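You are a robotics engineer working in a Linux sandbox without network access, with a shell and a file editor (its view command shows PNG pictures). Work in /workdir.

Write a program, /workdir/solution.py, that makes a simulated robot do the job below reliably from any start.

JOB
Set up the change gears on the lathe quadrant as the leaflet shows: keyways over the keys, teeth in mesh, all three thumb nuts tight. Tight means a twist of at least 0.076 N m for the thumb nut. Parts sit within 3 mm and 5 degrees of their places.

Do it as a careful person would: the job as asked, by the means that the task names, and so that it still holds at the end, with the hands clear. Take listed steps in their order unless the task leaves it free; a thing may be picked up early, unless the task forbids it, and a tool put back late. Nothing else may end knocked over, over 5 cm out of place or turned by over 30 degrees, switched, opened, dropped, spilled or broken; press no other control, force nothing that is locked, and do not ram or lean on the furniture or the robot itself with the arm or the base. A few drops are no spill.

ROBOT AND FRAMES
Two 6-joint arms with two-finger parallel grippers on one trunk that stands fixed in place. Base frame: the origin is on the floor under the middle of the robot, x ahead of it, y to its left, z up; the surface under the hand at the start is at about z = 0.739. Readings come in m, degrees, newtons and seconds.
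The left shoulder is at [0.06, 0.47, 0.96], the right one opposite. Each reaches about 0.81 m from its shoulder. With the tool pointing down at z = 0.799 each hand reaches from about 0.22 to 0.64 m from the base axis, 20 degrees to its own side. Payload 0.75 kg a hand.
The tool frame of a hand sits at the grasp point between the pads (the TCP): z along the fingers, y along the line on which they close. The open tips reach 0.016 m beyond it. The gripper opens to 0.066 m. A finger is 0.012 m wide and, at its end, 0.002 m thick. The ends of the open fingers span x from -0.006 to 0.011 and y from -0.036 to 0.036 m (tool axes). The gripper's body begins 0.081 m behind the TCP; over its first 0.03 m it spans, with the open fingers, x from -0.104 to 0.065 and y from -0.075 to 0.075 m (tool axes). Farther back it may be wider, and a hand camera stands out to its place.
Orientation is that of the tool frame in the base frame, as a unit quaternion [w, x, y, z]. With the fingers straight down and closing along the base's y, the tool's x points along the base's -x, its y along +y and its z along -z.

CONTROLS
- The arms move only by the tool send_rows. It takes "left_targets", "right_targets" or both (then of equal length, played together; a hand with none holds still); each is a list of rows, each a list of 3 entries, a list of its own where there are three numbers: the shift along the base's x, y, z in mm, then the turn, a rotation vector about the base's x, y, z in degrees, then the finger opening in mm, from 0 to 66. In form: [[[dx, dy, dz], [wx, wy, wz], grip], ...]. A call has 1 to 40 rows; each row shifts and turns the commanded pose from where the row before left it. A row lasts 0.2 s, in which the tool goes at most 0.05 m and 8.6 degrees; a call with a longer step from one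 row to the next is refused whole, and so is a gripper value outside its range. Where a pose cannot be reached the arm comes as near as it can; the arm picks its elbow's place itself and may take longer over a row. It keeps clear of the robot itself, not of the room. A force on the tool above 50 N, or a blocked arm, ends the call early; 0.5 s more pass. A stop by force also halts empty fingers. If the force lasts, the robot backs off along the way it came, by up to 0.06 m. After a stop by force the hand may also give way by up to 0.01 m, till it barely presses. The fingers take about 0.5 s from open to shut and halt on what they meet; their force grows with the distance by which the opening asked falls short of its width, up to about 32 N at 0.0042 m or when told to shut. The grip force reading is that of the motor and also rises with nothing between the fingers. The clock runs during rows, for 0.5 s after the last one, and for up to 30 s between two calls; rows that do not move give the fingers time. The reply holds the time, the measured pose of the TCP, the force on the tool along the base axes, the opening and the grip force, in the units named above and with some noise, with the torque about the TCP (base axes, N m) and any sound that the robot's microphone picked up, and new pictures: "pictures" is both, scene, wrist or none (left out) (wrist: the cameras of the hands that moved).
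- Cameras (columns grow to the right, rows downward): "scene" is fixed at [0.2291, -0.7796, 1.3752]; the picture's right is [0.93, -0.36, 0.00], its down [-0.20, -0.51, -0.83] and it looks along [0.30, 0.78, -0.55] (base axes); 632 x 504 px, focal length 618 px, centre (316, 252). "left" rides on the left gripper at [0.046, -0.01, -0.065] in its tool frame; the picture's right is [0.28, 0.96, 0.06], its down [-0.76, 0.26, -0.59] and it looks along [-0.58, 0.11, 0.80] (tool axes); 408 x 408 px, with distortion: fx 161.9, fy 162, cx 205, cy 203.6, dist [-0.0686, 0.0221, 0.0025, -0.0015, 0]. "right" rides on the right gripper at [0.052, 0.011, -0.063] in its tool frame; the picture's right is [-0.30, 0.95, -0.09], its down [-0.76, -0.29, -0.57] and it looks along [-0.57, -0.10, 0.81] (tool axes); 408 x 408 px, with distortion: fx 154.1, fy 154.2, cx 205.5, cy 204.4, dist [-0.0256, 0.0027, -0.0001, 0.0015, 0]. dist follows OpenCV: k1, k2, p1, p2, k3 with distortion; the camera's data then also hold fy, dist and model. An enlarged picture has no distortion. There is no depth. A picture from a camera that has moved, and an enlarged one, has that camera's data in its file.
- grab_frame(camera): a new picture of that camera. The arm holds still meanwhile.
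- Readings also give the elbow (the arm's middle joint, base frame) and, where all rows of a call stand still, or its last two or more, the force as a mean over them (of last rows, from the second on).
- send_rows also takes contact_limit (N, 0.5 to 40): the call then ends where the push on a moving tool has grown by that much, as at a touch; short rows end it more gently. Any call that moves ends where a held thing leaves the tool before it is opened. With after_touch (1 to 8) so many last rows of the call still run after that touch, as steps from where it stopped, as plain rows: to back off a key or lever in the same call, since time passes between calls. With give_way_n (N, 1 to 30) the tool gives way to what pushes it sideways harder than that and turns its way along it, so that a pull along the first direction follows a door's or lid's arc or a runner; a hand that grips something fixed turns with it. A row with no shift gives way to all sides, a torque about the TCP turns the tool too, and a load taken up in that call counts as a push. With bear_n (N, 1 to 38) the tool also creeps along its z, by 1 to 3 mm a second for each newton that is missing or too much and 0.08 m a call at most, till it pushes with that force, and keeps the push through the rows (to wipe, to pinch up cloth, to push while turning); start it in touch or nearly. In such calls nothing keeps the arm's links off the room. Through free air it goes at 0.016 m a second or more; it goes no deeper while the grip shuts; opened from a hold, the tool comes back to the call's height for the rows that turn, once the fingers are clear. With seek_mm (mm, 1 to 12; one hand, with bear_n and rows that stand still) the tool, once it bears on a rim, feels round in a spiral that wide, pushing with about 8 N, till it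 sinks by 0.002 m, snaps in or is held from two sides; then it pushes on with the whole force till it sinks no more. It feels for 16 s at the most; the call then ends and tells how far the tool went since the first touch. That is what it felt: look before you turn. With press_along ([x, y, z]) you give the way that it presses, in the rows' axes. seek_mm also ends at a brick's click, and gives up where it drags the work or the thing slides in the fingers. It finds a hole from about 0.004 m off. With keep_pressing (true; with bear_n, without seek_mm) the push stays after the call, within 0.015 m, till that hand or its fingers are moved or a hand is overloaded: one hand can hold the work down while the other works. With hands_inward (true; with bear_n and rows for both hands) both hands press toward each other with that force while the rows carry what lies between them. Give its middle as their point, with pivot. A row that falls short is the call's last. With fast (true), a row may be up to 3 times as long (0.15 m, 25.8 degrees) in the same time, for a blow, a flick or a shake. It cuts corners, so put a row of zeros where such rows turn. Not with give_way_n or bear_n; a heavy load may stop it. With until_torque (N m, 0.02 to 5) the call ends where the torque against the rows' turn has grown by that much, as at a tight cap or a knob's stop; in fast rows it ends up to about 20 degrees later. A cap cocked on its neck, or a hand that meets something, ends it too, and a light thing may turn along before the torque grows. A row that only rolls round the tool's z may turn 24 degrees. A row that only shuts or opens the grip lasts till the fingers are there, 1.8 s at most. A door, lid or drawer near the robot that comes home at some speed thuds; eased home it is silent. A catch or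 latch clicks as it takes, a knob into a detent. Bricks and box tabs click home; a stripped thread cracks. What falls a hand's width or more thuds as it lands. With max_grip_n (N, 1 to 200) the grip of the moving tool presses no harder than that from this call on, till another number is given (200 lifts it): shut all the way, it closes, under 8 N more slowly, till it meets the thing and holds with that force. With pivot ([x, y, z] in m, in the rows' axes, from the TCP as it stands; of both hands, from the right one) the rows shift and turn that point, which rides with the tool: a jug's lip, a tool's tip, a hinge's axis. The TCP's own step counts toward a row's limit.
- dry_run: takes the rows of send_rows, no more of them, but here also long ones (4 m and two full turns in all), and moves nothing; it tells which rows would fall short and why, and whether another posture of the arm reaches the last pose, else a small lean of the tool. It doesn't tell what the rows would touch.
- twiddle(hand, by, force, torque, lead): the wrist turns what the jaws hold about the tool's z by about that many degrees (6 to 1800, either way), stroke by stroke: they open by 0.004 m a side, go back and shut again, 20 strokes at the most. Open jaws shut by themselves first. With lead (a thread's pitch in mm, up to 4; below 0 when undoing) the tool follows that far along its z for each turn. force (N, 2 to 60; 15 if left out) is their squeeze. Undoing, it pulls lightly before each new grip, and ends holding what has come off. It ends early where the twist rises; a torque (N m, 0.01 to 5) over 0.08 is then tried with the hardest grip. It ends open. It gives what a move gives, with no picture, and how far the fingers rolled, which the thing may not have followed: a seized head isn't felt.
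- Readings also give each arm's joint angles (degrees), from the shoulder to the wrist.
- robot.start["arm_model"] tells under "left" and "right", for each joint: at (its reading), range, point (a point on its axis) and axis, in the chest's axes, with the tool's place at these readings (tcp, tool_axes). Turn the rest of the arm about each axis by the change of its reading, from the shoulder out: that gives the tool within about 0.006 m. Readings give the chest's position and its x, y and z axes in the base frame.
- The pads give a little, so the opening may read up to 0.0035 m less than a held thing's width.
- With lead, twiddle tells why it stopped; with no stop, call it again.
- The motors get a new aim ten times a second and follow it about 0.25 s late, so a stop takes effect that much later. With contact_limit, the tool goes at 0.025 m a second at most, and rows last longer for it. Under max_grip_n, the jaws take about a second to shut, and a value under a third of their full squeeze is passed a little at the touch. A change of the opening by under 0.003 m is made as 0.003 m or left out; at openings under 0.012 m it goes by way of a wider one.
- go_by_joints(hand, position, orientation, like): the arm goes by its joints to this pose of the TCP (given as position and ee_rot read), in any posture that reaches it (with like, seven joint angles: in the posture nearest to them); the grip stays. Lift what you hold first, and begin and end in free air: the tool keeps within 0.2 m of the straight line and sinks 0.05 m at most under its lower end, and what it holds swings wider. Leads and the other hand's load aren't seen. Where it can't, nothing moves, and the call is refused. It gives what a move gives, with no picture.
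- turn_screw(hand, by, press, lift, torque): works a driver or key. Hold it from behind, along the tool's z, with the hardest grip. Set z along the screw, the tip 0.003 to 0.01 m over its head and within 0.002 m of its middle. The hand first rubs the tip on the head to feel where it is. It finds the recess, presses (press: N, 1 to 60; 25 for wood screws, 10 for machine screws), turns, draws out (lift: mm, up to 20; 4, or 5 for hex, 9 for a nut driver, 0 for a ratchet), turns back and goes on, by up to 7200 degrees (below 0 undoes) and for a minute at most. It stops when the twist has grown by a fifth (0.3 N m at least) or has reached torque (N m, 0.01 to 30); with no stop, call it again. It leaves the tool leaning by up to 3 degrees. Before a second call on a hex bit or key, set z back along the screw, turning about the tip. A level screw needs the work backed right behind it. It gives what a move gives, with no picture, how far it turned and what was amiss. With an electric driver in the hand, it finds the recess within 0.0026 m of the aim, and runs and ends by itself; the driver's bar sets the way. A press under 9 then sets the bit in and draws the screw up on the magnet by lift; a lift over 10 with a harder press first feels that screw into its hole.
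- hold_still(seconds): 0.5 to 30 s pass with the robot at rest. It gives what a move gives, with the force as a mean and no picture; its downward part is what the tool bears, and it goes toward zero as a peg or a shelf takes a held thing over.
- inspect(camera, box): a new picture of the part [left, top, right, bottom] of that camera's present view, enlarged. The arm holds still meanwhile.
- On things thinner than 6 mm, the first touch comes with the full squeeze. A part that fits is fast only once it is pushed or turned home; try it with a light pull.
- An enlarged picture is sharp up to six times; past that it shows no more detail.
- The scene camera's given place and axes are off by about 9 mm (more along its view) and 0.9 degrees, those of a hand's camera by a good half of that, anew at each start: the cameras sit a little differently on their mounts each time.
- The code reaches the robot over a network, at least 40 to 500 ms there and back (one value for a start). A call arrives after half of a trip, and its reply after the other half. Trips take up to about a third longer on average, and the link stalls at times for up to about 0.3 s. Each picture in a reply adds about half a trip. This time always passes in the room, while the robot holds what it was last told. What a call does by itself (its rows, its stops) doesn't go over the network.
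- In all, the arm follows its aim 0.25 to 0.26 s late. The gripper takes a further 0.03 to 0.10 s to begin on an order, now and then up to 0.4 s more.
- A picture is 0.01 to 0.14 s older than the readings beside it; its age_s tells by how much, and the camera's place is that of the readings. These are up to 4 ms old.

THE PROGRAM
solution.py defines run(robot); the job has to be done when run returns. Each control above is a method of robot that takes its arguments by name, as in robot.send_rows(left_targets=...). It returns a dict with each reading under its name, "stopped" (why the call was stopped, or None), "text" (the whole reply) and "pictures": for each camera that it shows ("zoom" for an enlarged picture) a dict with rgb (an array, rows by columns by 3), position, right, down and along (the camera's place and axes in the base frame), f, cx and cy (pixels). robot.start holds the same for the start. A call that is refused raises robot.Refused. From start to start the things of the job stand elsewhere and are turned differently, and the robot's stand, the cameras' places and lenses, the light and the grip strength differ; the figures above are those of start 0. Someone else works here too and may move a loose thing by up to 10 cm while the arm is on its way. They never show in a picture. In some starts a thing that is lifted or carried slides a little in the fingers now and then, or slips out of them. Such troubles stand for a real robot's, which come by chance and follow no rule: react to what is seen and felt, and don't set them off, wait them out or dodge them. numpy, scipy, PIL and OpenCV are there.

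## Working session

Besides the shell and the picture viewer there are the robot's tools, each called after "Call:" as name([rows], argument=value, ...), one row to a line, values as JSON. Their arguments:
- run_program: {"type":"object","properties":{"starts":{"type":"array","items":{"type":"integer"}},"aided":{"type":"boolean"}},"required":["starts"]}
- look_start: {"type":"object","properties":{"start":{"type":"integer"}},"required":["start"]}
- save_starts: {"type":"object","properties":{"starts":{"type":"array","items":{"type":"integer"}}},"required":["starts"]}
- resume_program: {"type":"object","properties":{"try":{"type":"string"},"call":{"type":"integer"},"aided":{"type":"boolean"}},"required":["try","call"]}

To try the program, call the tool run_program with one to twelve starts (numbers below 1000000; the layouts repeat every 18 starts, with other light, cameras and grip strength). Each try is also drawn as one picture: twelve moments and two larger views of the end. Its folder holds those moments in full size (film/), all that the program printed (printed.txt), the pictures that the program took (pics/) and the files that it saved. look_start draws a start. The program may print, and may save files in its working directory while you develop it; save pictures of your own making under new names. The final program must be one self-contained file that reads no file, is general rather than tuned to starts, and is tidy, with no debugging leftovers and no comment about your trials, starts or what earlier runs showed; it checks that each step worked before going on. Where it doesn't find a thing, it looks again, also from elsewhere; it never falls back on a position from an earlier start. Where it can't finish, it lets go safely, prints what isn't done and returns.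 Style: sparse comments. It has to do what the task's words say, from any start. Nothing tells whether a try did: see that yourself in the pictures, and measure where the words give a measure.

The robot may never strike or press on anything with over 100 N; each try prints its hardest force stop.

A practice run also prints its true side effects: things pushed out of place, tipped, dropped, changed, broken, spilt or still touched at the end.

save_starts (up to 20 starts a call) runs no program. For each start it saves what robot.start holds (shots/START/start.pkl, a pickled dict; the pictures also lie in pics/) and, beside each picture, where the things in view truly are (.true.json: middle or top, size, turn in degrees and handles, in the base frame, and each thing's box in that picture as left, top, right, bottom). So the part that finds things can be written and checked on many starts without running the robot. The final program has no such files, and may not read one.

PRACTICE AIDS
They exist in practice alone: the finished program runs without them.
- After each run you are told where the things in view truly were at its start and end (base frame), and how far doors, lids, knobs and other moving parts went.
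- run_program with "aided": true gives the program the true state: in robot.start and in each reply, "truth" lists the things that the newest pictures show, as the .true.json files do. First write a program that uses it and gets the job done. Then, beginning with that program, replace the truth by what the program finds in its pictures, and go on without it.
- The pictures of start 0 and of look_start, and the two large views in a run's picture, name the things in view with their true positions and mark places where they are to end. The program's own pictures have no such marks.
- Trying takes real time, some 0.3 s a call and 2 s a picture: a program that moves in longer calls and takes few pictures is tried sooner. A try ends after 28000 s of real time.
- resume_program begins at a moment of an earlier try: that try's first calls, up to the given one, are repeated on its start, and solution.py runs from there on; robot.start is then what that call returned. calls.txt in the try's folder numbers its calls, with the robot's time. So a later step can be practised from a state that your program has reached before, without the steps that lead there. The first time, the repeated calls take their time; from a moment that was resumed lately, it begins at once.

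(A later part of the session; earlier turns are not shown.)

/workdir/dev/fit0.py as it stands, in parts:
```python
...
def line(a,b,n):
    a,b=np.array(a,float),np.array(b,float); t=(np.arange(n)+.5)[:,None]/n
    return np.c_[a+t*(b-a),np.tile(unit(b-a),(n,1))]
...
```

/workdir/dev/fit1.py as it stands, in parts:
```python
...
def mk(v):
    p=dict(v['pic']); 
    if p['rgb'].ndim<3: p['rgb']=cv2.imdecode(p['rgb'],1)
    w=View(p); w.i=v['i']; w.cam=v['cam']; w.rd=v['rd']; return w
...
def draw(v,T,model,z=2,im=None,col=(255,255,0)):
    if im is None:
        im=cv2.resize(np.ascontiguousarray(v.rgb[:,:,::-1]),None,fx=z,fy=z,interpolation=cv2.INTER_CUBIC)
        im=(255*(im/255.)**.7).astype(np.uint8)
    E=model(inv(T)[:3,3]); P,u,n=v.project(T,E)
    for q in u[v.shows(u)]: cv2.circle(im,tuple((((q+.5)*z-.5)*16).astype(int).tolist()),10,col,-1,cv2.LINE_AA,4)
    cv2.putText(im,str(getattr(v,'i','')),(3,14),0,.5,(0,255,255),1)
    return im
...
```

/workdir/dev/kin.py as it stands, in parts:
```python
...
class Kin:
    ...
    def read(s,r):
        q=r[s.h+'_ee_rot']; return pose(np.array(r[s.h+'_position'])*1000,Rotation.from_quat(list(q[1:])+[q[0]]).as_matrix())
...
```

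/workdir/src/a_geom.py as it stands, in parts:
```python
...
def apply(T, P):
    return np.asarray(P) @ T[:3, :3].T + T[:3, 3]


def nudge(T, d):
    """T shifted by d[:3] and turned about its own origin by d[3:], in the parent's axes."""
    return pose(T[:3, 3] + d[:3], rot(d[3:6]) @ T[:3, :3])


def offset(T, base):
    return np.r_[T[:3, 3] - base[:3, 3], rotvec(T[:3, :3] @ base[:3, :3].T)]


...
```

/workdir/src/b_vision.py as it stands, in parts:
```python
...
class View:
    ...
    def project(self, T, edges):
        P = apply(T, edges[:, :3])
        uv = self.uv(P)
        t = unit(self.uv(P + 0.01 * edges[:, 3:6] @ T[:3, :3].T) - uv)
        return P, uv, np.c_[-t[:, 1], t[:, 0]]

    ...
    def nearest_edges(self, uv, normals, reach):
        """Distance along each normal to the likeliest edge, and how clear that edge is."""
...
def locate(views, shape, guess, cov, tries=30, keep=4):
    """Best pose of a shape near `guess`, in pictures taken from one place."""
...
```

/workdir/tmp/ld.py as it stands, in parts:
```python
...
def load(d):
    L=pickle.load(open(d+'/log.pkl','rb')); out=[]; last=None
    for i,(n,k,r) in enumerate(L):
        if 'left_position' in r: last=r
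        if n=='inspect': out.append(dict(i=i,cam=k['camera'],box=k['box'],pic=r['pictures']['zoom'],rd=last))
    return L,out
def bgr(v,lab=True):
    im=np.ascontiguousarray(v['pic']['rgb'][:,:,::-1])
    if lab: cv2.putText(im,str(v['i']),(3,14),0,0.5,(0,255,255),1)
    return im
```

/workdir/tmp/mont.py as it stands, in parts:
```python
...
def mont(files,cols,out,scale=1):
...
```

```bash
cd /workdir && cat dev/base0.py dev/kin.py dev/fit0.py dev/fitp.py tmp/ld.py
```

```text
import numpy as np, pickle, time, os
from scipy.spatial.transform import Rotation as Ro
LOG=[]
_f=open('out.txt','w')
def say_(*a): print(*a,file=_f,flush=True)
def rot(v): return Ro.from_rotvec(np.radians(v)).as_matrix()
def rvec(R): return np.degrees(Ro.from_matrix(R).as_rotvec())
DOWN=np.diag([-1.,1,-1])
class Rec:
    def __init__(s,robot): s.r=robot; s.start=robot.start; s.last=robot.start; s.Refused=robot.Refused; LOG.append(('start',{},robot.start))
    def __getattr__(s,n):
        def f(**k):
            t=time.time(); r=getattr(s.r,n)(**k); r['wall']=time.time()-t; LOG.append((n,k,r))
            if 'left_position' in r: s.last=r
            return r
        return f
def save(): pickle.dump(LOG,open('log.pkl','wb'))
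class Arm:
    def __init__(s,rb,h):
        s.rb=rb; s.h=h; s.p,s.R=s.pose(); s.g=66; s.sh=np.array([60,470 if h=='left' else -470,960.])
    def pose(s):
        r=s.rb.last; q=r[s.h+'_ee_rot']
        return np.array(r[s.h+'_position'])*1000,Ro.from_quat(list(q[1:])+[q[0]]).as_matrix()
    def ori(s,p,tilt=0,roll=0):
        az=np.degrees(np.arctan2(p[1]-s.sh[1],p[0]-s.sh[0]))
        return rot([0,0,az])@rot([0,-tilt,0])@rot([0,0,roll])@DOWN
    def go(s,p=None,R=None,g=None,v=30,w=8,hold=1,say=True,**k):
        p=s.p if p is None else np.array(p,float); R=s.R if R is None else R; g=s.g if g is None else g
        d=p-s.p; a=rvec(R@s.R.T); n=int(max(1,np.ceil(np.linalg.norm(d)/v),np.ceil(np.linalg.norm(a)/w)))
        rows=[[list(d/n),list(a/n),g]]*n+[[[0,0,0],[0,0,0],g]]*hold
        for i in range(0,len(rows),40): r=s.rb.send_rows(**{s.h+'_targets':rows[i:i+40]},**k)
        s.p,s.R,s.g=p,R,g
        P,Q=s.pose()
        if say: say_(len(LOG)-1,s.h,np.round(p,1),'err',np.round(P-p,1),np.round(rvec(Q@R.T),1),'F',r[s.h+'_force'],'q',r[s.h+'_joint angles'],r[s.h+'_opening'],r['stopped'],'t%.1f w%.1f'%(r['clock'],r['wall']))
        return r
def zoom(rb,cam,P,rad,ref=None):
    if cam=='scene': c=rb.start['pictures']['scene']; C=np.array(c['position'])*1000; M=np.array([c['right'],c['down'],c['along']])
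    else:
        c=rb.start['pictures'][cam]
        def pose(r):
            q=r[cam+'_ee_rot']; return np.array(r[cam+'_position'])*1000,Ro.from_quat(list(q[1:])+[q[0]]).as_matrix()
        p0,R0=pose(rb.start); p1,R1=pose(rb.last)
        C=p1+R1@R0.T@(np.array(c['position'])*1000-p0); M=np.array([c['right'],c['down'],c['along']])@R0@R1.T
    x=M@(np.array(P)-C); u=c['f']*x[:2]/x[2]+[c['cx'],c['cy']]; r=c['f']*rad/x[2]
    H,W=c['rgb'].shape[:2]; r=min(r,H/2); u=np.clip(u,r,[W-r,H-r])
    return rb.inspect(camera=cam,box=[int(u[0]-r),int(u[1]-r),int(u[0]+r),int(u[1]+r)])
from fit1 import *
from scipy.optimize import least_squares
np.set_printoptions(precision=2,suppress=True,linewidth=200)
IDX=[0,1,3,4,5,6]
class Kin:
    def __init__(s,st,h):
        m=st['arm_model'][h]; s.h=h; C=pose(np.array(st['chest position'])*1000,np.array(st['chest axes']).T)
        s.at=np.array(m['at'])[IDX]; s.pt=apply(C,np.array(m['point'])[IDX]*1000); s.ax=unit(np.array(m['axis'])[IDX]@C[:3,:3].T)
        s.T0=C@pose(np.array(m['tcp'])*1000,Rotation.from_matrix(np.array(m['tool_axes']).T).as_matrix())
    def fk(s,q,jac=False):
        T=np.eye(4); A=[];P=[]
        for a,p,d in zip(s.ax,s.pt,q-s.at):
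            A.append(T[:3,:3]@a); P.append(apply(T,p)); R=rot(a*d); T=T@pose(p-R@p,R)
        T=T@s.T0; A=np.array(A); P=np.array(P)
        if jac: return T,np.c_[np.radians(np.cross(A,T[:3,3]-P)),A].T,A,P
        return T
    def read(s,r):
        q=r[s.h+'_ee_rot']; return pose(np.array(r[s.h+'_position'])*1000,Rotation.from_quat(list(q[1:])+[q[0]]).as_matrix())
    def q(s,r): return np.array(r[s.h+'_joint angles'])[IDX]
    def ik(s,T,q):
        for i in range(4):
            F,J,_,_=s.fk(q,True); q=q+np.linalg.solve(J,offset(T,F))
        return q
import sys,pickle
sys.path[:0]=['/workdir/src','/workdir/tmp']
from a_geom import *
from mont import mont
def circle(r,z,c=(0,0),n=None):
    n=n or int(max(24,r*4)); a=(np.arange(n)+.5)*2*np.pi/n; s,k=np.sin(a),np.cos(a)
    return np.c_[c[0]+r*k,c[1]+r*s,z+0*a,-s,k,0*a]
def line(a,b,n):
    a,b=np.array(a,float),np.array(b,float); t=(np.arange(n)+.5)[:,None]/n
    return np.c_[a+t*(b-a),np.tile(unit(b-a),(n,1))]
def flanks(eye,r,z0,z1,n,c=(0,0)):
    d=eye[:2]-c; a=np.arctan2(d[1],d[0]); b=np.arccos(min(r/norm(d),1))
    return np.vstack([line([c[0]+r*np.cos(t),c[1]+r*np.sin(t),z0],[c[0]+r*np.cos(t),c[1]+r*np.sin(t),z1],n) for t in(a-b,a+b)])
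def behind_ring(P,eye,ri,ro,z0,z1,c=(0,0)):
    D=eye-P; dz=np.where(abs(D[:,2])<1e-9,1e-9,D[:,2])
    t=np.sort([(z0-P[:,2])/dz,(z1-P[:,2])/dz],0).clip(0,1)
    p=P[:,:2]-c; d=D[:,:2]
    tm=np.clip(-(p*d).sum(1)/((d*d).sum(1)+1e-9),t[0],t[1])
    r=[norm(p+d*u[:,None],axis=1) for u in(t[0],t[1],tm)]
    return (t[1]>t[0])&(r[2]<ro)&(np.maximum(r[0],r[1])>ri)
class V:
    def __init__(s,v):
        p=v['pic']; s.i=v['i']; s.cam=v['cam']; s.rd=v['rd']; s.box=v['box']; s.jpg=p['rgb']
        s.f=p['f']; s.c=np.array([p['cx'],p['cy']])-.5
        s.T=pose(np.array(p['position'])*1000,Rotation.from_matrix(np.array([p['right'],p['down'],p['along']]).T).as_matrix())
    @property
    def rgb(s): return cv2.imdecode(s.jpg,1) if s.jpg.ndim<3 else s.jpg
    def lab(s,sig=.7):
        L=np.log(cv2.GaussianBlur(s.rgb.astype(np.float32),(0,0),sig)+20)
        return L@np.float32([[.3,.55,.15],[1.2,-1.2,0],[.4,.4,-.8]]).T
    def uv(s,P): return s.f*P[...,:2]/P[...,2:]+s.c
def proj(v,T,E):
    P=apply(T,E[:,:3]); u=v.uv(P); t=unit(v.uv(P+.01*E[:,3:6]@T[:3,:3].T)-u)
    return P,u,np.c_[-t[:,1],t[:,0]]
def match(lab,u,n,L,dark=None):
    k=np.arange(-L-1.5,L+1.6,.5); g=(u[:,None]+n[:,None]*k[None,:,None]).astype(np.float32)
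    t=np.c_[n[:,1],-n[:,0]][:,None].astype(np.float32)
    pr=sum(cv2.remap(lab,g+t*j,None,cv2.INTER_LINEAR,borderMode=cv2.BORDER_REPLICATE) for j in(-1.5,0,1.5))/3
    m=norm(pr[:,2:]-pr[:,:-2],axis=2); a,b,c=m[:,:-2],m[:,1:-1],m[:,2:]
    pk=(b>=a)&(b>c); pos=k[2:-2]+.25*(a-c)/np.minimum(a-2*b+c,-1e-9)
    st=pk*b*b/(b*b+.04**2); pos=np.where(pk,pos,0)
    sc=st*np.exp(-.5*(pos/(L*.6))**2); j=sc.argmax(1); r=np.arange(len(u))
    w=st[r,j]*((u>3)&(u<np.array(lab.shape[1::-1])-4)).all(1)
    return pos[r,j],w
def fitpose(v,T,model,Ls,lab=None,prior=None,mask=None):
    lab=v.lab() if lab is None else lab; T0=T
    for L in Ls:
        E,vis=model(inv(T)[:3,3]); idx=np.flatnonzero(vis); P,u,n=proj(v,T,E[idx]); d,w=match(lab,u,n,L)
        if mask is not None:
            q=u.round().astype(int).clip(0,407); w=w*~mask[q[:,1],q[:,0]]
        G=np.c_[n*v.f/P[:,2:],-(n*(u-v.c)).sum(1)/P[:,2]]; J=np.c_[G,np.radians(np.cross(P-T[:3,3],G))]
        x=np.zeros(6); Pi=np.diag(1/np.array(prior or [10,10,10,3,3,3.])**2)*max(L/3,1)**2
        for it in range(5):
            r=d-J@x; W=w/(1+(r/max(L/3,.4))**2)**2
            x=np.linalg.solve(J.T@(J*W[:,None])+Pi,J.T@(W*d)-Pi@offset(T,T0))
        T=nudge(T,x)
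    return T,(idx,u+n*d[:,None],n,w),(w*(abs(r)<.8)).sum()/max(1,(w>0).sum())
def shift_search(v,T,model,R,lab,mask=None):
    E,vis=model(inv(T)[:3,3]); P,u,n=proj(v,T,E[vis])
    l=cv2.GaussianBlur(lab,(0,0),1.5); gx=cv2.Sobel(l,-1,1,0)/8; gy=cv2.Sobel(l,-1,0,1)/8; m2=(gx*gx+gy*gy).sum(2)
    maps=[]
    for a in np.arange(8)*np.pi/8:
        q=((gx*np.cos(a)+gy*np.sin(a))**2).sum(2); q=(q/(m2+1e-9))**3*m2/(m2+.03**2)
        if mask is not None:q[mask]=.1
        maps.append(np.pad(q,2*R))
    S=np.zeros((2*R+1,2*R+1))
    for (x,y),k in zip(u.round().astype(int),np.round(np.arctan2(n[:,1],n[:,0])*8/np.pi).astype(int)%8):
        if -R<=x<lab.shape[1]+R and -R<=y<lab.shape[0]+R: S+=maps[k][y+R:y+3*R+1,x+R:x+3*R+1]
    y,x=np.unravel_index(S.argmax(),S.shape); o=T[:3,3]
    return pose(R=align(o,o+np.r_[x-R,y-R,0]*o[2]/v.f))@T,S.max()/len(u)
def draw(v,T,model,z=2,crop=None):
    im=cv2.resize(np.ascontiguousarray(v.rgb[:,:,::-1]),None,fx=z,fy=z,interpolation=cv2.INTER_CUBIC)
    im=(255*(im/255.)**.7).astype(np.uint8)
    E,vis=model(inv(T)[:3,3]); P,u,n=proj(v,T,E[vis])
    for q in u: cv2.circle(im,tuple((((q+.5)*z-.5)*16).astype(int).tolist()),12,(255,255,0),-1,cv2.LINE_AA,4)
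    cv2.putText(im,str(v.i),(3,14),0,.5,(0,255,255),1)
    return im
def outline(q,inset=0):
    C=np.array([[q['x2'],q['y2']],[q['x1'],q['y1']],[q['x0'],q['y0']],[q['x0'],-q['y0']],[q['x1'],-q['y1']],[q['x2'],-q['y2']]])
    out=[]; last=C[0]
    for i,r,n,m in ((1,q['r1'],20,4),(2,q['r0'],32,7),(3,q['r0'],22,7),(4,q['r1'],32,4)):
        a,b=unit(C[i]-C[i-1]),unit(C[i+1]-C[i]); t=np.arccos(a@b); d=r*np.tan(t/2); c=C[i]-a*d+r*np.array([-a[1],a[0]])
        out.append(line([*last,0],[*(C[i]-a*d),0],n)); h=np.arctan2(a[1],a[0])+t*(np.arange(m)+.5)/m
        out.append(np.c_[c[0]+r*np.sin(h),c[1]-r*np.cos(h),0*h,np.cos(h),np.sin(h),0*h]); last=C[i]+b*d
    out.append(line([*last,0],[*C[5],0],20)); return np.vstack(out)
def quad(q):
    O=outline(q); N=np.c_[O[:,4],-O[:,3],O[:,5]]; S=[(q['ax'],q['ay']),(q['bx'],q['by']),(q['cx'],q['cy'])]; B=(q['bossx'],0)
    def m(eye):
        D=eye-O[:,:3]; dn=(D*N).sum(1); near=dn>0; fr=q['fil']
        cz=np.where(near,fr,q['h']-fr); v=unit(np.c_[dn+fr,eye[2]-cz])
        sil=O.copy(); sil[:,:3]+=N*(fr*(v[:,1:]-1)); sil[:,2]=cz-fr*v[:,0]
        E=[sil,circle(q['bossr']-q['bch'],q['bh'],B,72),circle(q['holer'],q['bh'],B,48),circle(q['holer2'],q['bh2'],B,48),flanks(eye,q['bossr'],q['h'],q['bh']-1,3,B)]
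        for c in S:
            E+=[flanks(eye,q['sr'],q['h']+1,q['sh']-1,12,c),flanks(eye,q['tr'],q['sh']+3,q['th']-2,3,c),circle(q['sr'],q['h'],c,16),circle(q['tipr'],q['th'],c,12),circle(q['sr']-.1,q['sh'],c,16)]
        E=np.vstack(E); P=E[:,:3]
        hid=behind_ring(P,eye,q['holer2']+.3,q['bossr']-.3,0,min(q['bh2'],q['bh']-1.2),B)
        for c in S: hid|=behind_ring(P,eye,-1,q['sr']-.3,q['h'],q['sh']-.3,c)|behind_ring(P,eye,-1,q['tr']-.3,q['h'],q['th']-1.5,c)
        return E,~hid
    return m
from kin import *
st,DD=pickle.load(open('/workdir/tmp/d007.pkl','rb'))
CAL={'left':([2.15,0.2,0.21,-5.31,-1.91,1.33],[1.82,-1.77,-1.31,-0.33,-0.05,0]),'right':([0.17,0.18,-0.31,-0.65,0.99,-1.89],[1.95,-4.23,5.64,0.07,0.58,0.04])}
KK={h:Kin(st,h) for h in CAL}; MM={}
_,D=pickle.load(open('/workdir/tmp/qposes.pkl','rb'))
for h in CAL:
    Ms=[inv(KK[h].read(x[5]))@x[2] for x in D if x[1]==h]; MM[h]=nudge(Ms[0],np.mean([offset(m,Ms[0]) for m in Ms],0))
def truecam(v):
    K=KK[v.cam]; return K.fk(K.ik(v.T@inv(MM[v.cam]),K.q(v.rd))+CAL[v.cam][0])@nudge(MM[v.cam],np.array(CAL[v.cam][1]))
def poly(pts,n): return np.vstack([line(a,b,n) for a,b in zip(pts,pts[1:])])
def bush(q):
    def m(eye):
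        E=[circle(q['rt'],23.5,n=48),circle(q['R'],q['zc'],n=48),circle(q['rc'],23.5,n=36),circle(q['r'],q['zi'],n=36),flanks(eye,q['R'],4,22,16),circle(11,q['f0'],n=60),circle(11,q['f1'],n=60),circle(q['fr'],q['f2'],n=60)]
        for s in(-1,1): E+=[line([q['k'],s*q['w'],3],[q['k'],s*q['w'],q['k1']],14),line([q['k'],s*q['w'],q['k1']],[q['kt'],s*q['w2'],q['k2']],4),line([8,s*q['w2'],q['k2']],[q['kt'],s*q['w2'],q['k2']],3)]
        E+=[line([q['kt'],-q['w2'],q['k2']],[q['kt'],q['w2'],q['k2']],3)]
        E=np.vstack(E); P=E[:,:3]
        return E,~(behind_ring(P,eye,q['r']+.1,q['R']-.1,0,22.3)|behind_ring(P,eye,5.4,10.9,.5,q['f1']-.1))
    return m
def nut(q):
    def m(eye):
        E=np.vstack([circle(q['rt'],14,n=60),circle(12,q['zc'],n=60),circle(q['rc'],14,n=32),circle(q['r'],q['zi'],n=32),flanks(eye,12,5,13,8),circle(12,q['z0'],n=60)]); P=E[:,:3]
        return E,~behind_ring(P,eye,q['r']+.1,11.85,q['z0']+.1,q['zc']-.2)
    return m
def keyway(q,H):
    return poly([[q['rc'],q['w'],H],[q['k'],q['w'],H],[q['k'],-q['w'],H],[q['rc'],-q['w'],H]],6)
def spacer(q):
    def m(eye):
        H=10
        E=np.vstack([circle(q['rt'],H,n=60),circle(13,q['zc'],n=60),circle(q['rc'],H,n=48)[2:-2],circle(q['r'],q['zi'],n=48)[2:-2],flanks(eye,13,1,9,8),circle(13,q['z0'],n=60),keyway(q,H)]); P=E[:,:3]
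        return E,~behind_ring(P,eye,q['r']+.1,12.85,q['z0']+.1,min(q['zi'],q['zc'])-.2)
    return m
def gear(N):
  def g(q):
    R=.75*(N+2); H=10
    t=[line([R-q['root'],s*q['w0'],q['zt']],[R-q['tin'],s*q['w1'],q['zt']],3) for s in(-1,1)]
    t=np.vstack(t); TT=np.vstack([np.c_[t[:,:3]@M.T,t[:,3:]@M.T] for M in [rot((q['ph%d'%N]+k*360/N)*Z) for k in range(N)]])
    def m(eye):
        E=np.vstack([TT,circle(q['hub'],H,n=60),circle(q['rc'],H,n=48)[2:-2],circle(q['r'],q['zi'],n=48)[2:-2],keyway(q,H)]); P=E[:,:3]
        return E,~behind_ring(P,eye,q['r']+.1,R-1,0,q['zi']-.2)
    return m
  return g
if __name__=='__main__':
  T=st['truth']; lv=[178,181,184,187,190,193,196,199,202,205,208,211]; rv=list(range(389,423,3))
  obj=[t for t in T if t['centre'][1]>.1 and 'board' not in t['name']]+[t for t in T if t['centre'][1]<-.1 and 'board' not in t['name']]
  by={}
  for k,i in enumerate(lv+rv):
    v=mk([d for d in DD if d['i']==i][0]); t=obj[k//2]; v.C=truecam(v); v.t=t
    v.Q=inv(v.C)@pose([t['centre'][0]*1000,t['centre'][1]*1000,t['foot_top_z'][0]*1000],rot(t['yaw']*Z)); v.Q[:3,3]/=1.055; v.G=v.Q; by.setdefault(t['name'],[]).append(v)
  gq=dict(root=3.45,w0=.7,w1=.3,tin=0,zt=9.6,zb=2.5,hub=13,rc=8.8,r=8.08,zi=9.28,w=2.23,k=9.94)
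  ims=[]
  for name,M,q in [('keyed bush',bush,dict(rt=7.1,R=8,zc=22.6,rc=5.9,r=5.3,zi=22.9,f0=.3,f1=2.2,fr=10.5,f2=2.7,k=10,w=2,k1=20.5,kt=10,w2=.8,k2=23)),('thumb nut',nut,dict(rt=11,zc=13,rc=4.8,r=4.2,zi=13.4,z0=4)),('gear spacer',spacer,dict(rt=12.3,zc=9.3,rc=9.5,r=8.3,zi=8.8,z0=.6,w=2.4,k=10.7))]+[(n,gear(N),{**gq,'ph%d'%N:0}) for n,N in(('small steel gear',26),('small brass gear',28),('large fibre gear',34),('large iron gear',36))]:
    VV=by[name]
    if 'gear' in name.split()[-1]:
        k=list(q)[-1]; N=int(k[2:]); ph=np.arange(0,360/N,1.)
        sc=[np.mean([locate([v],vis(M({**q,k:p})),v.G,spread(v.G,1,.15,.05),3,1).score for v in VV]) for p in ph]; q[k]=ph[np.argmax(sc)]
    for v in VV: v.Q=locate([v],vis(M(q)),v.G,spread(v.G,1,.15,.5),10,3).T
    print(name); bundle(VV,q,M,list(q),3,5,.5,.15,.4); bundle(VV,q,M,list(q),3,2,.5,.15,.4)
    for v in VV:
        O=v.Q.copy(); O[:3,3]*=1.055; O=v.C@O; print('   ',O[:3,3],rotvec(O),v.t['yaw'],round(v.sc,2))
    ims+=[draw(v,v.Q,vis(M(q)),1.5) for v in (VV[-2:] if name=='keyed bush' else VV[-1:] if 'iron' not in name and 'brass' not in name else [])]
  mont(ims,3,'/workdir/tmp/a.png')
import pickle,numpy as np,cv2,sys
sys.path.insert(0,'/workdir/tmp')
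from mont import mont
def load(d):
    L=pickle.load(open(d+'/log.pkl','rb')); out=[]; last=None
    for i,(n,k,r) in enumerate(L):
        if 'left_position' in r: last=r
        if n=='inspect': out.append(dict(i=i,cam=k['camera'],box=k['box'],pic=r['pictures']['zoom'],rd=last))
    return L,out
def bgr(v,lab=True):
    im=np.ascontiguousarray(v['pic']['rgb'][:,:,::-1])
    if lab: cv2.putText(im,str(v['i']),(3,14),0,0.5,(0,255,255),1)
    return im
```

```bash
cd /workdir && cat dev/fit1.py tmp/mont.py; cat solution.py | tail -40; python3 - <<'E'
import sys; sys.path.insert(0,'tmp')
from ld import *
L,V=load('runs/008_start0')
for v in V: print(v['i'],v['cam'],v['box'],v['rd'].get(v['cam']+'_opening'))
mont([bgr(v) for v in V if v['cam']!='scene'][:6],3,'tmp/a.png')
E
```

```text
import os; os.environ['OPENBLAS_NUM_THREADS']='1'
import sys,pickle
sys.path[:0]=['/workdir/src','/workdir/tmp']
from b_vision import *
from mont import mont
from fit0 import circle,line,flanks,behind_ring,outline
def mk(v):
    p=dict(v['pic']); 
    if p['rgb'].ndim<3: p['rgb']=cv2.imdecode(p['rgb'],1)
    w=View(p); w.i=v['i']; w.cam=v['cam']; w.rd=v['rd']; return w
def darkmask(w): w.hidden=cv2.dilate(cv2.morphologyEx((w.rgb.max(2)<62).astype(np.uint8),cv2.MORPH_OPEN,np.ones((9,9))),np.ones((9,9)))
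def draw(v,T,model,z=2,im=None,col=(255,255,0)):
    if im is None:
        im=cv2.resize(np.ascontiguousarray(v.rgb[:,:,::-1]),None,fx=z,fy=z,interpolation=cv2.INTER_CUBIC)
        im=(255*(im/255.)**.7).astype(np.uint8)
    E=model(inv(T)[:3,3]); P,u,n=v.project(T,E)
    for q in u[v.shows(u)]: cv2.circle(im,tuple((((q+.5)*z-.5)*16).astype(int).tolist()),10,col,-1,cv2.LINE_AA,4)
    cv2.putText(im,str(getattr(v,'i','')),(3,14),0,.5,(0,255,255),1)
    return im
def vis(M):
    def f(eye): E,m=M(eye); return E[m]
    return f
def bundle(VV,q,mkm,keys,rounds=4,L=2,sig=3.,tilt=3,turn=3):
    q0=dict(q)
    for rd in range(rounds):
        H=np.eye(len(keys))/sig**2; g=np.array([q0[k]-q[k] for k in keys])/sig**2; M=mkm(q); Ms=[mkm({**q,k:q[k]+.01}) for k in keys]; sc=[]
        for v in VV:
            eye=inv(v.Q)[:3,3]; E,idx=M(eye); S=inv(spread(v.Q,10,tilt,turn))
            v.Q,_=refine([v],E[idx],v.Q,getattr(v,'G',v.Q),S,(L+1,L)); P,u,n=v.project(v.Q,E[idx]); r,w=v.nearest_edges(u,n,L); tu=u+n*r[:,None]
            def res(M,T): return ((tu-v.uv(apply(T,M(eye)[0][idx,:3])))*n).sum(1)
            A=np.array([(r-res(m,v.Q))/.01 for m in Ms]).T; B=np.array([(r-res(M,nudge(v.Q,e*.01)))/.01 for e in np.eye(6)]).T
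            W=(w/(1+(r/(L*.5))**2)**2)[:,None]; K=A.T@(W*B)@inv(B.T@(W*B)+S)
            H+=A.T@(W*A)-K@B.T@(W*A); g+=A.T@(W[:,0]*r)-K@B.T@(W[:,0]*r); v.sc=Fit([v],E[idx],v.Q,0).score
        dx=np.linalg.solve(H,g)
        for k,d in zip(keys,dx): q[k]+=d*1.4
        print(round(np.mean([v.sc for v in VV]),3),end=' ')
    print({k:round(float(x),2) for k,x in q.items()})
def quad(q):
    O=outline(q); N=np.c_[O[:,4],-O[:,3],O[:,5]]; S=[(q['ax'],q['ay']),(q['bx'],q['by']),(q['cx'],q['cy'])]; B=(q['bossx'],0)
    lc=[(rot(q['la']*Z)@[a*q['lw'],b*q['lh'],0])[:2]+[q['lx'],q['ly']] for a,b in((-1,-1),(1,-1),(1,1),(-1,1))]
    lab=np.vstack([line([*lc[i-1],q['h']+.1],[*lc[i],q['h']+.1],[4,10][i%2]) for i in range(4)])
    def m(eye):
        D=eye-O[:,:3]; dn=(D*N).sum(1); near=dn>0; fr=q['fil']; cz=q['h']-fr; v=unit(np.c_[dn+fr,eye[2]-cz+0*dn])
        top=O.copy(); top[:,:3]+=N*np.where(near,-q['ni'],fr*(v[:,1]-1))[:,None]; top[:,2]=np.where(near,q['nz'],cz-fr*v[:,0])
        E=[O,top,lab,circle(q['bossr'],q['bh'],B,72),circle(q['holer'],q['bh2'],B,48),flanks(eye,q['bossr'],2,q['bh']-1,5,B)]
        for c in S:
            E+=[flanks(eye,q['sr'],q['h']+1,q['sh']-1,12,c),flanks(eye,q['tr'],q['sh']+3,q['th']-2,3,c),circle(q['sr'],q['h'],c,16),circle(q['tipr'],q['th'],c,12),circle(q['sr']-.1,q['sh'],c,16)]
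        E=np.vstack(E); P=E[:,:3]
        hid=behind_ring(P,eye,q['holer']+.3,q['bossr']-.3,0,q['bh2']-.3,B)
        hid[:len(O)]|=~near; hid[len(O):]|=(P[len(O):,2]<q['h']-4)&(P[len(O):,0]<72)
        for c in S: hid|=behind_ring(P,eye,-1,q['sr']-.3,q['h'],q['sh']-.3,c)|behind_ring(P,eye,-1,q['tr']-.3,q['h'],q['th']-1.5,c)
        return E,~hid
    return m
import cv2,sys,numpy as np
def mont(files,cols,out,scale=1):
    ims=[cv2.imread(f) if isinstance(f,str) else f for f in files]
    h=max(i.shape[0] for i in ims); w=max(i.shape[1] for i in ims)
    rows=(len(ims)+cols-1)//cols
    o=np.zeros((rows*h,cols*w,3),np.uint8)
    for k,i in enumerate(ims):
        o[k//cols*h:k//cols*h+i.shape[0],k%cols*w:k%cols*w+i.shape[1]]=i
        if isinstance(files[k],str): cv2.putText(o,files[k][-28:],(k%cols*w+3,k//cols*h+14),0,0.45,(0,255,255),1)
    if scale!=1:o=cv2.resize(o,None,fx=scale,fy=scale,interpolation=cv2.INTER_AREA)
    cv2.imwrite(out,o)
if __name__=='__main__':
    mont(sys.argv[4:],int(sys.argv[2]),sys.argv[1],float(sys.argv[3]))
        p=s.p if p is None else np.array(p,float); R=s.R if R is None else R; g=s.g if g is None else g
        d=p-s.p; a=rvec(R@s.R.T); n=int(max(1,np.ceil(np.linalg.norm(d)/v),np.ceil(np.linalg.norm(a)/w)))
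        rows=[[list(d/n),list(a/n),g]]*n+[[[0,0,0],[0,0,0],g]]*hold
        for i in range(0,len(rows),40): r=s.rb.send_rows(**{s.h+'_targets':rows[i:i+40]},**k)
        s.p,s.R,s.g=p,R,g
        P,Q=s.pose()
        if say: say_(len(LOG)-1,s.h,np.round(p,1),'err',np.round(P-p,1),np.round(rvec(Q@R.T),1),'F',r[s.h+'_force'],'q',r[s.h+'_joint angles'],r[s.h+'_opening'],r['stopped'],'t%.1f w%.1f'%(r['clock'],r['wall']))
        return r
def zoom(rb,cam,P,rad,ref=None):
    if cam=='scene': c=rb.start['pictures']['scene']; C=np.array(c['position'])*1000; M=np.array([c['right'],c['down'],c['along']])
    else:
        c=rb.start['pictures'][cam]
        def pose(r):
            q=r[cam+'_ee_rot']; return np.array(r[cam+'_position'])*1000,Ro.from_quat(list(q[1:])+[q[0]]).as_matrix()
        p0,R0=pose(rb.start); p1,R1=pose(rb.last)
        C=p1+R1@R0.T@(np.array(c['position'])*1000-p0); M=np.array([c['right'],c['down'],c['along']])@R0@R1.T
    x=M@(np.array(P)-C); u=c['f']*x[:2]/x[2]+[c['cx'],c['cy']]; r=c['f']*rad/x[2]
    H,W=c['rgb'].shape[:2]; r=min(r,H/2); u=np.clip(u,r,[W-r,H-r])
    return rb.inspect(camera=cam,box=[int(u[0]-r),int(u[1]-r),int(u[0]+r),int(u[1]+r)])
def run(robot):
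    rb=Rec(robot); L=Arm(rb,'left'); R=Arm(rb,'right')
    rng=np.random.default_rng(0)
    try:
        for A,sg in ((R,-1),(L,1)):
            p=[330,330*sg,900]
            A.go(p,A.ori(p,0,-100*sg))
            for g in (66,40,16):
                A.go(g=g,hold=3); rb.inspect(camera=A.h,box=[0,0,408,408]); zoom(rb,A.h,A.pose()[0]+A.pose()[1]@[0,0,12],g/2+14)
            A.go([330,300*sg,860],A.ori([330,300*sg]),g=66)
            for i in range(12):
                A.go([330,300*sg,860]+rng.uniform(-40,40,3),rot(rng.uniform(-8,8,3))@A.ori([330,300*sg]),v=10,w=3)
            A.go([300,500*sg,1050],A.ori([300,500*sg]))
        r=rb.grab_frame(camera='scene')
        for x in (0,190,380):
            for y in (100,300): rb.inspect(camera='scene',box=[x,y,x+252,y+202])
        if abs(robot.start['left_position'][0]-.395)<.001:
            p=[560,100,960]; L.go(p,rot([0,0,-15])@rot([0,-30,0])@DOWN,pictures='wrist')
            for y,z in ((-50,920),(-150,920),(150,855),(50,855),(-50,855),(-150,855)):
                zoom(rb,'left',[790+(z-871)*.45,y,z],50)
    finally: save()
3 right [0, 0, 408, 408] 0.066
4 right [122, 124, 280, 281] 0.066
6 right [0, 0, 408, 408] 0.04
7 right [144, 145, 258, 259] 0.04
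9 right [0, 0, 408, 408] 0.0161
10 right [164, 165, 238, 239] 0.0161
27 left [0, 0, 408, 408] 0.066
28 left [122, 103, 293, 274] 0.066
30 left [0, 0, 408, 408] 0.04
31 left [146, 126, 270, 250] 0.04
33 left [0, 0, 408, 408] 0.0161
34 left [168, 148, 248, 228] 0.0161
50 scene [0, 100, 252, 302] None
51 scene [0, 300, 252, 502] None
52 scene [190, 100, 442, 302] None
53 scene [190, 300, 442, 502] None
54 scene [380, 100, 632, 302] None
55 scene [380, 300, 632, 502] None
57 left [119, 204, 166, 252] 0.066
58 left [77, 197, 122, 243] 0.066
59 left [218, 185, 269, 235] 0.066
60 left [170, 177, 219, 227] 0.066
61 left [124, 171, 172, 218] 0.066
62 left [82, 165, 128, 211] 0.066
```

View /workdir/tmp/a.png

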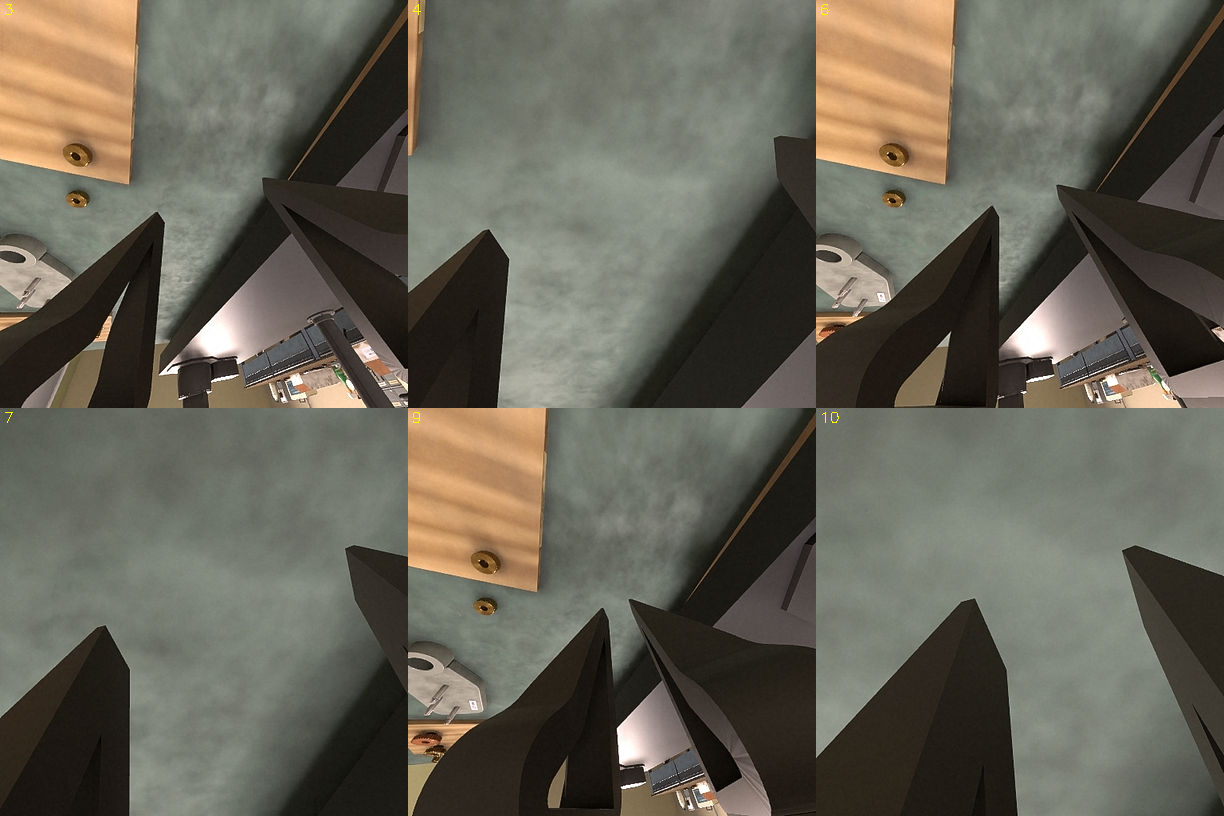

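```bash
cd /workdir && cat > dev/fitf.py <<'E'
from kin import *
from ld import load
def fing(q,g):
    E=[]
    for s in(-1,1):
        y=s*(g/2+q['y0']); zt=16
        a=[q['a'],y,zt]; b=[-q['a'],y,zt]; c=[q['a2'],y+s*q['t'],zt]
        E+=[line(a,b,14),line(a,c,3),line(a,[q['b'],y,-20],16),line(b,[-q['b'],y,-20],24),line(c,[q['c'],y+s*q['t2'],-10],24)]
    return np.vstack(E)
q=dict(y0=0,a=6,a2=6,t=1.2,b=15,c=13,t2=9)
G=[]
for s in(0,3,12):
    L,V=load('runs/008_start%d'%s); st=L[0][2]
    for h in('left','right'):
        K=Kin(st,h); vs=[mk(v) for v in V if v['cam']==h][:6]
        for v in vs: v.g=v.rd[h+'_opening']*1000
        M=inv(vs[0].T)@K.read(vs[0].rd)
        f=locate([vs[3]],lambda e:fing(q,vs[3].g),M,np.diag([3,3,4,.5,.5,.5])**2)
        print(s,h,inv(M)[:3,3],offset(f.T,M),f.score,[v.g for v in vs]); G.append([vs,M,f.T])
keys=list(q)
for rd,Lr in enumerate((14,10,8,6,4,3,2,2,2)):
    obs=[]
    for vs,M,T in G:
        o=[]
        for v in vs:
            P,u,n=v.project(T,fing(q,v.g)); d,w=v.nearest_edges(u,n,Lr); o.append((u+n*d[:,None],n,w))
        obs.append(o)
    def res(x):
        qq=dict(zip(keys,x)); r=[]
        for i,(vs,M,_) in enumerate(G):
            m=x[len(keys)+6*i:][:6]; T=inv(nudge(inv(M),m)); r.append(m/[3,3,3,.3,.3,.3]*.5)
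            for v,(u,n,w) in zip(vs,obs[i]): r.append(((u-v.uv(apply(T,fing(qq,v.g)[:,:3])))*n).sum(1)*w*.3)
        return np.concatenate(r)
    x=np.r_[list(q.values()),np.concatenate([offset(inv(T),inv(M)) for _,M,T in G])]
    S=least_squares(res,x,loss='soft_l1',f_scale=.3*Lr/2,max_nfev=8); x=S.x; q=dict(zip(keys,x))
    for i,g in enumerate(G): g[2]=inv(nudge(inv(g[1]),x[len(keys)+6*i:][:6]))
    print(round(S.cost,1),{k:round(float(v),2) for k,v in q.items()})
print(x[len(keys):].reshape(-1,6))
mont([draw(v,T,lambda e:fing(q,v.g),1.2) for vs,M,T in G[:3] for v in (vs[2],vs[3],vs[5])],3,'tmp/a.png')
pickle.dump([(T) for _,_,T in G],open('tmp/fing.pkl','wb'))
E
PYTHONPATH=dev python3 dev/fitf.py
```

```text
Traceback (most recent call last):
  File "/workdir/dev/fitf.py", line 1, in <module>
    from kin import *
  File "/workdir/dev/kin.py", line 1, in <module>
    from fit1 import *
  File "/workdir/dev/fit1.py", line 4, in <module>
    from b_vision import *
  File "/workdir/src/b_vision.py", line 1, in <module>
    from a_geom import *
  File "/workdir/src/a_geom.py", line 4, in <module>
    import cv2
ModuleNotFoundError: No module named 'cv2'
```

View /workdir/tmp/a.png

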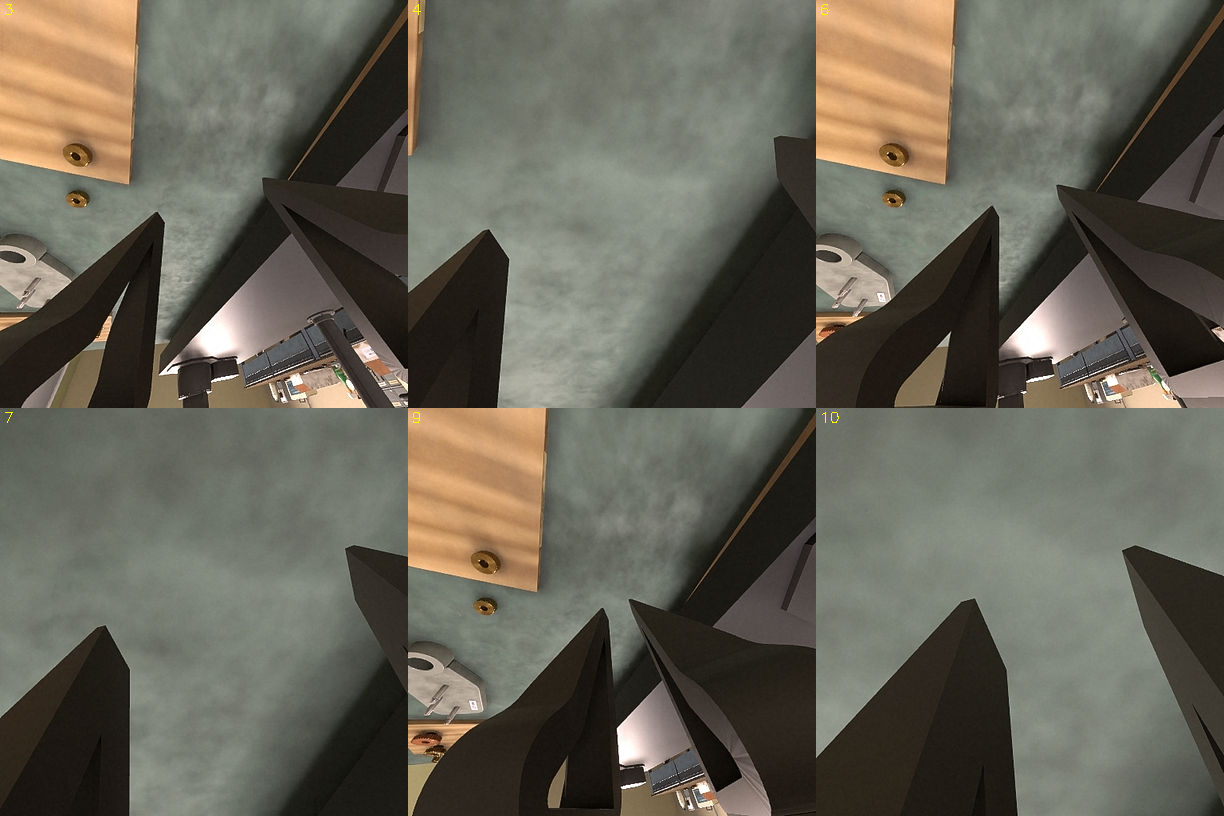

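```bash
cd /workdir; python3 dev/fitf.py
```

```text
0 left [ 45.4   -9.77 -64.65] [ 1.64 -1.27  1.41  0.1  -0.13  0.27] 0.46784220398237075 [66.0, 66.0, 40.0, 40.0, 16.1, 16.1]
0 right [ 51.25  11.4  -63.16] [ 2.5   2.47  4.15 -0.22  0.26  0.15] 0.3299141617753927 [66.0, 66.0, 40.0, 40.0, 16.1, 16.1]
3 left [ 55.31 -10.3  -68.91] [ 2.34  1.82 -1.45 -0.1   0.07  0.1 ] 0.31071916788985665 [65.9, 65.9, 40.099999999999994, 40.099999999999994, 16.0, 16.0]
3 right [ 49.24  18.21 -65.3 ] [-1.91 -1.63  4.07  0.12 -0.09 -0.11] 0.3091493939390721 [65.9, 65.9, 40.099999999999994, 40.099999999999994, 16.0, 16.0]
12 left [ 48.86 -11.54 -68.84] [-1.78  1.91 -7.12 -0.2  -0.01  0.66] 0.4464142495012247 [66.0, 66.0, 40.0, 40.0, 16.0, 16.0]
12 right [ 43.4   16.92 -64.4 ] [ 1.33 -5.61 -2.74  0.65 -0.1  -0.31] 0.45421501475403175 [66.0, 66.0, 40.0, 40.0, 16.0, 16.0]
905.2 {'y0': 0.32, 'a': 4.59, 'a2': 4.58, 't': 1.13, 'b': 12.78, 'c': 10.37, 't2': 9.39}
588.6 {'y0': 0.36, 'a': 4.76, 'a2': 4.84, 't': 0.97, 'b': 12.53, 'c': 9.87, 't2': 10.05}
466.3 {'y0': 0.35, 'a': 4.78, 'a2': 4.77, 't': 1.17, 'b': 12.45, 'c': 9.82, 't2': 10.03}
358.8 {'y0': 0.32, 'a': 4.79, 'a2': 4.78, 't': 1.2, 'b': 12.47, 'c': 9.74, 't2': 10.29}
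238.0 {'y0': 0.28, 'a': 4.81, 'a2': 4.79, 't': 1.23, 'b': 12.53, 'c': 9.71, 't2': 10.64}
167.2 {'y0': 0.27, 'a': 4.84, 'a2': 4.82, 't': 1.24, 'b': 12.55, 'c': 9.68, 't2': 10.85}
100.2 {'y0': 0.27, 'a': 4.88, 'a2': 4.88, 't': 1.24, 'b': 12.55, 'c': 9.66, 't2': 11.08}
96.1 {'y0': 0.27, 'a': 4.88, 'a2': 4.88, 't': 1.24, 'b': 12.56, 'c': 9.65, 't2': 11.15}
94.5 {'y0': 0.27, 'a': 4.88, 'a2': 4.89, 't': 1.23, 'b': 12.57, 'c': 9.63, 't2': 11.2}
[[ -4.4   -0.6   -4.37   0.49   2.11   0.05]
 [ -4.79  -3.57   2.28   0.03   3.45   0.53]
 [ -2.28  -1.47  -7.9    0.75   3.05   0.61]
 [ -1.86   0.61 -13.26  -0.85   2.55  -0.29]
 [ -5.73   2.22   4.32   0.42   2.36  -0.49]
 [ -8.81  -4.02  -2.8   -0.56   1.6   -0.13]]
```

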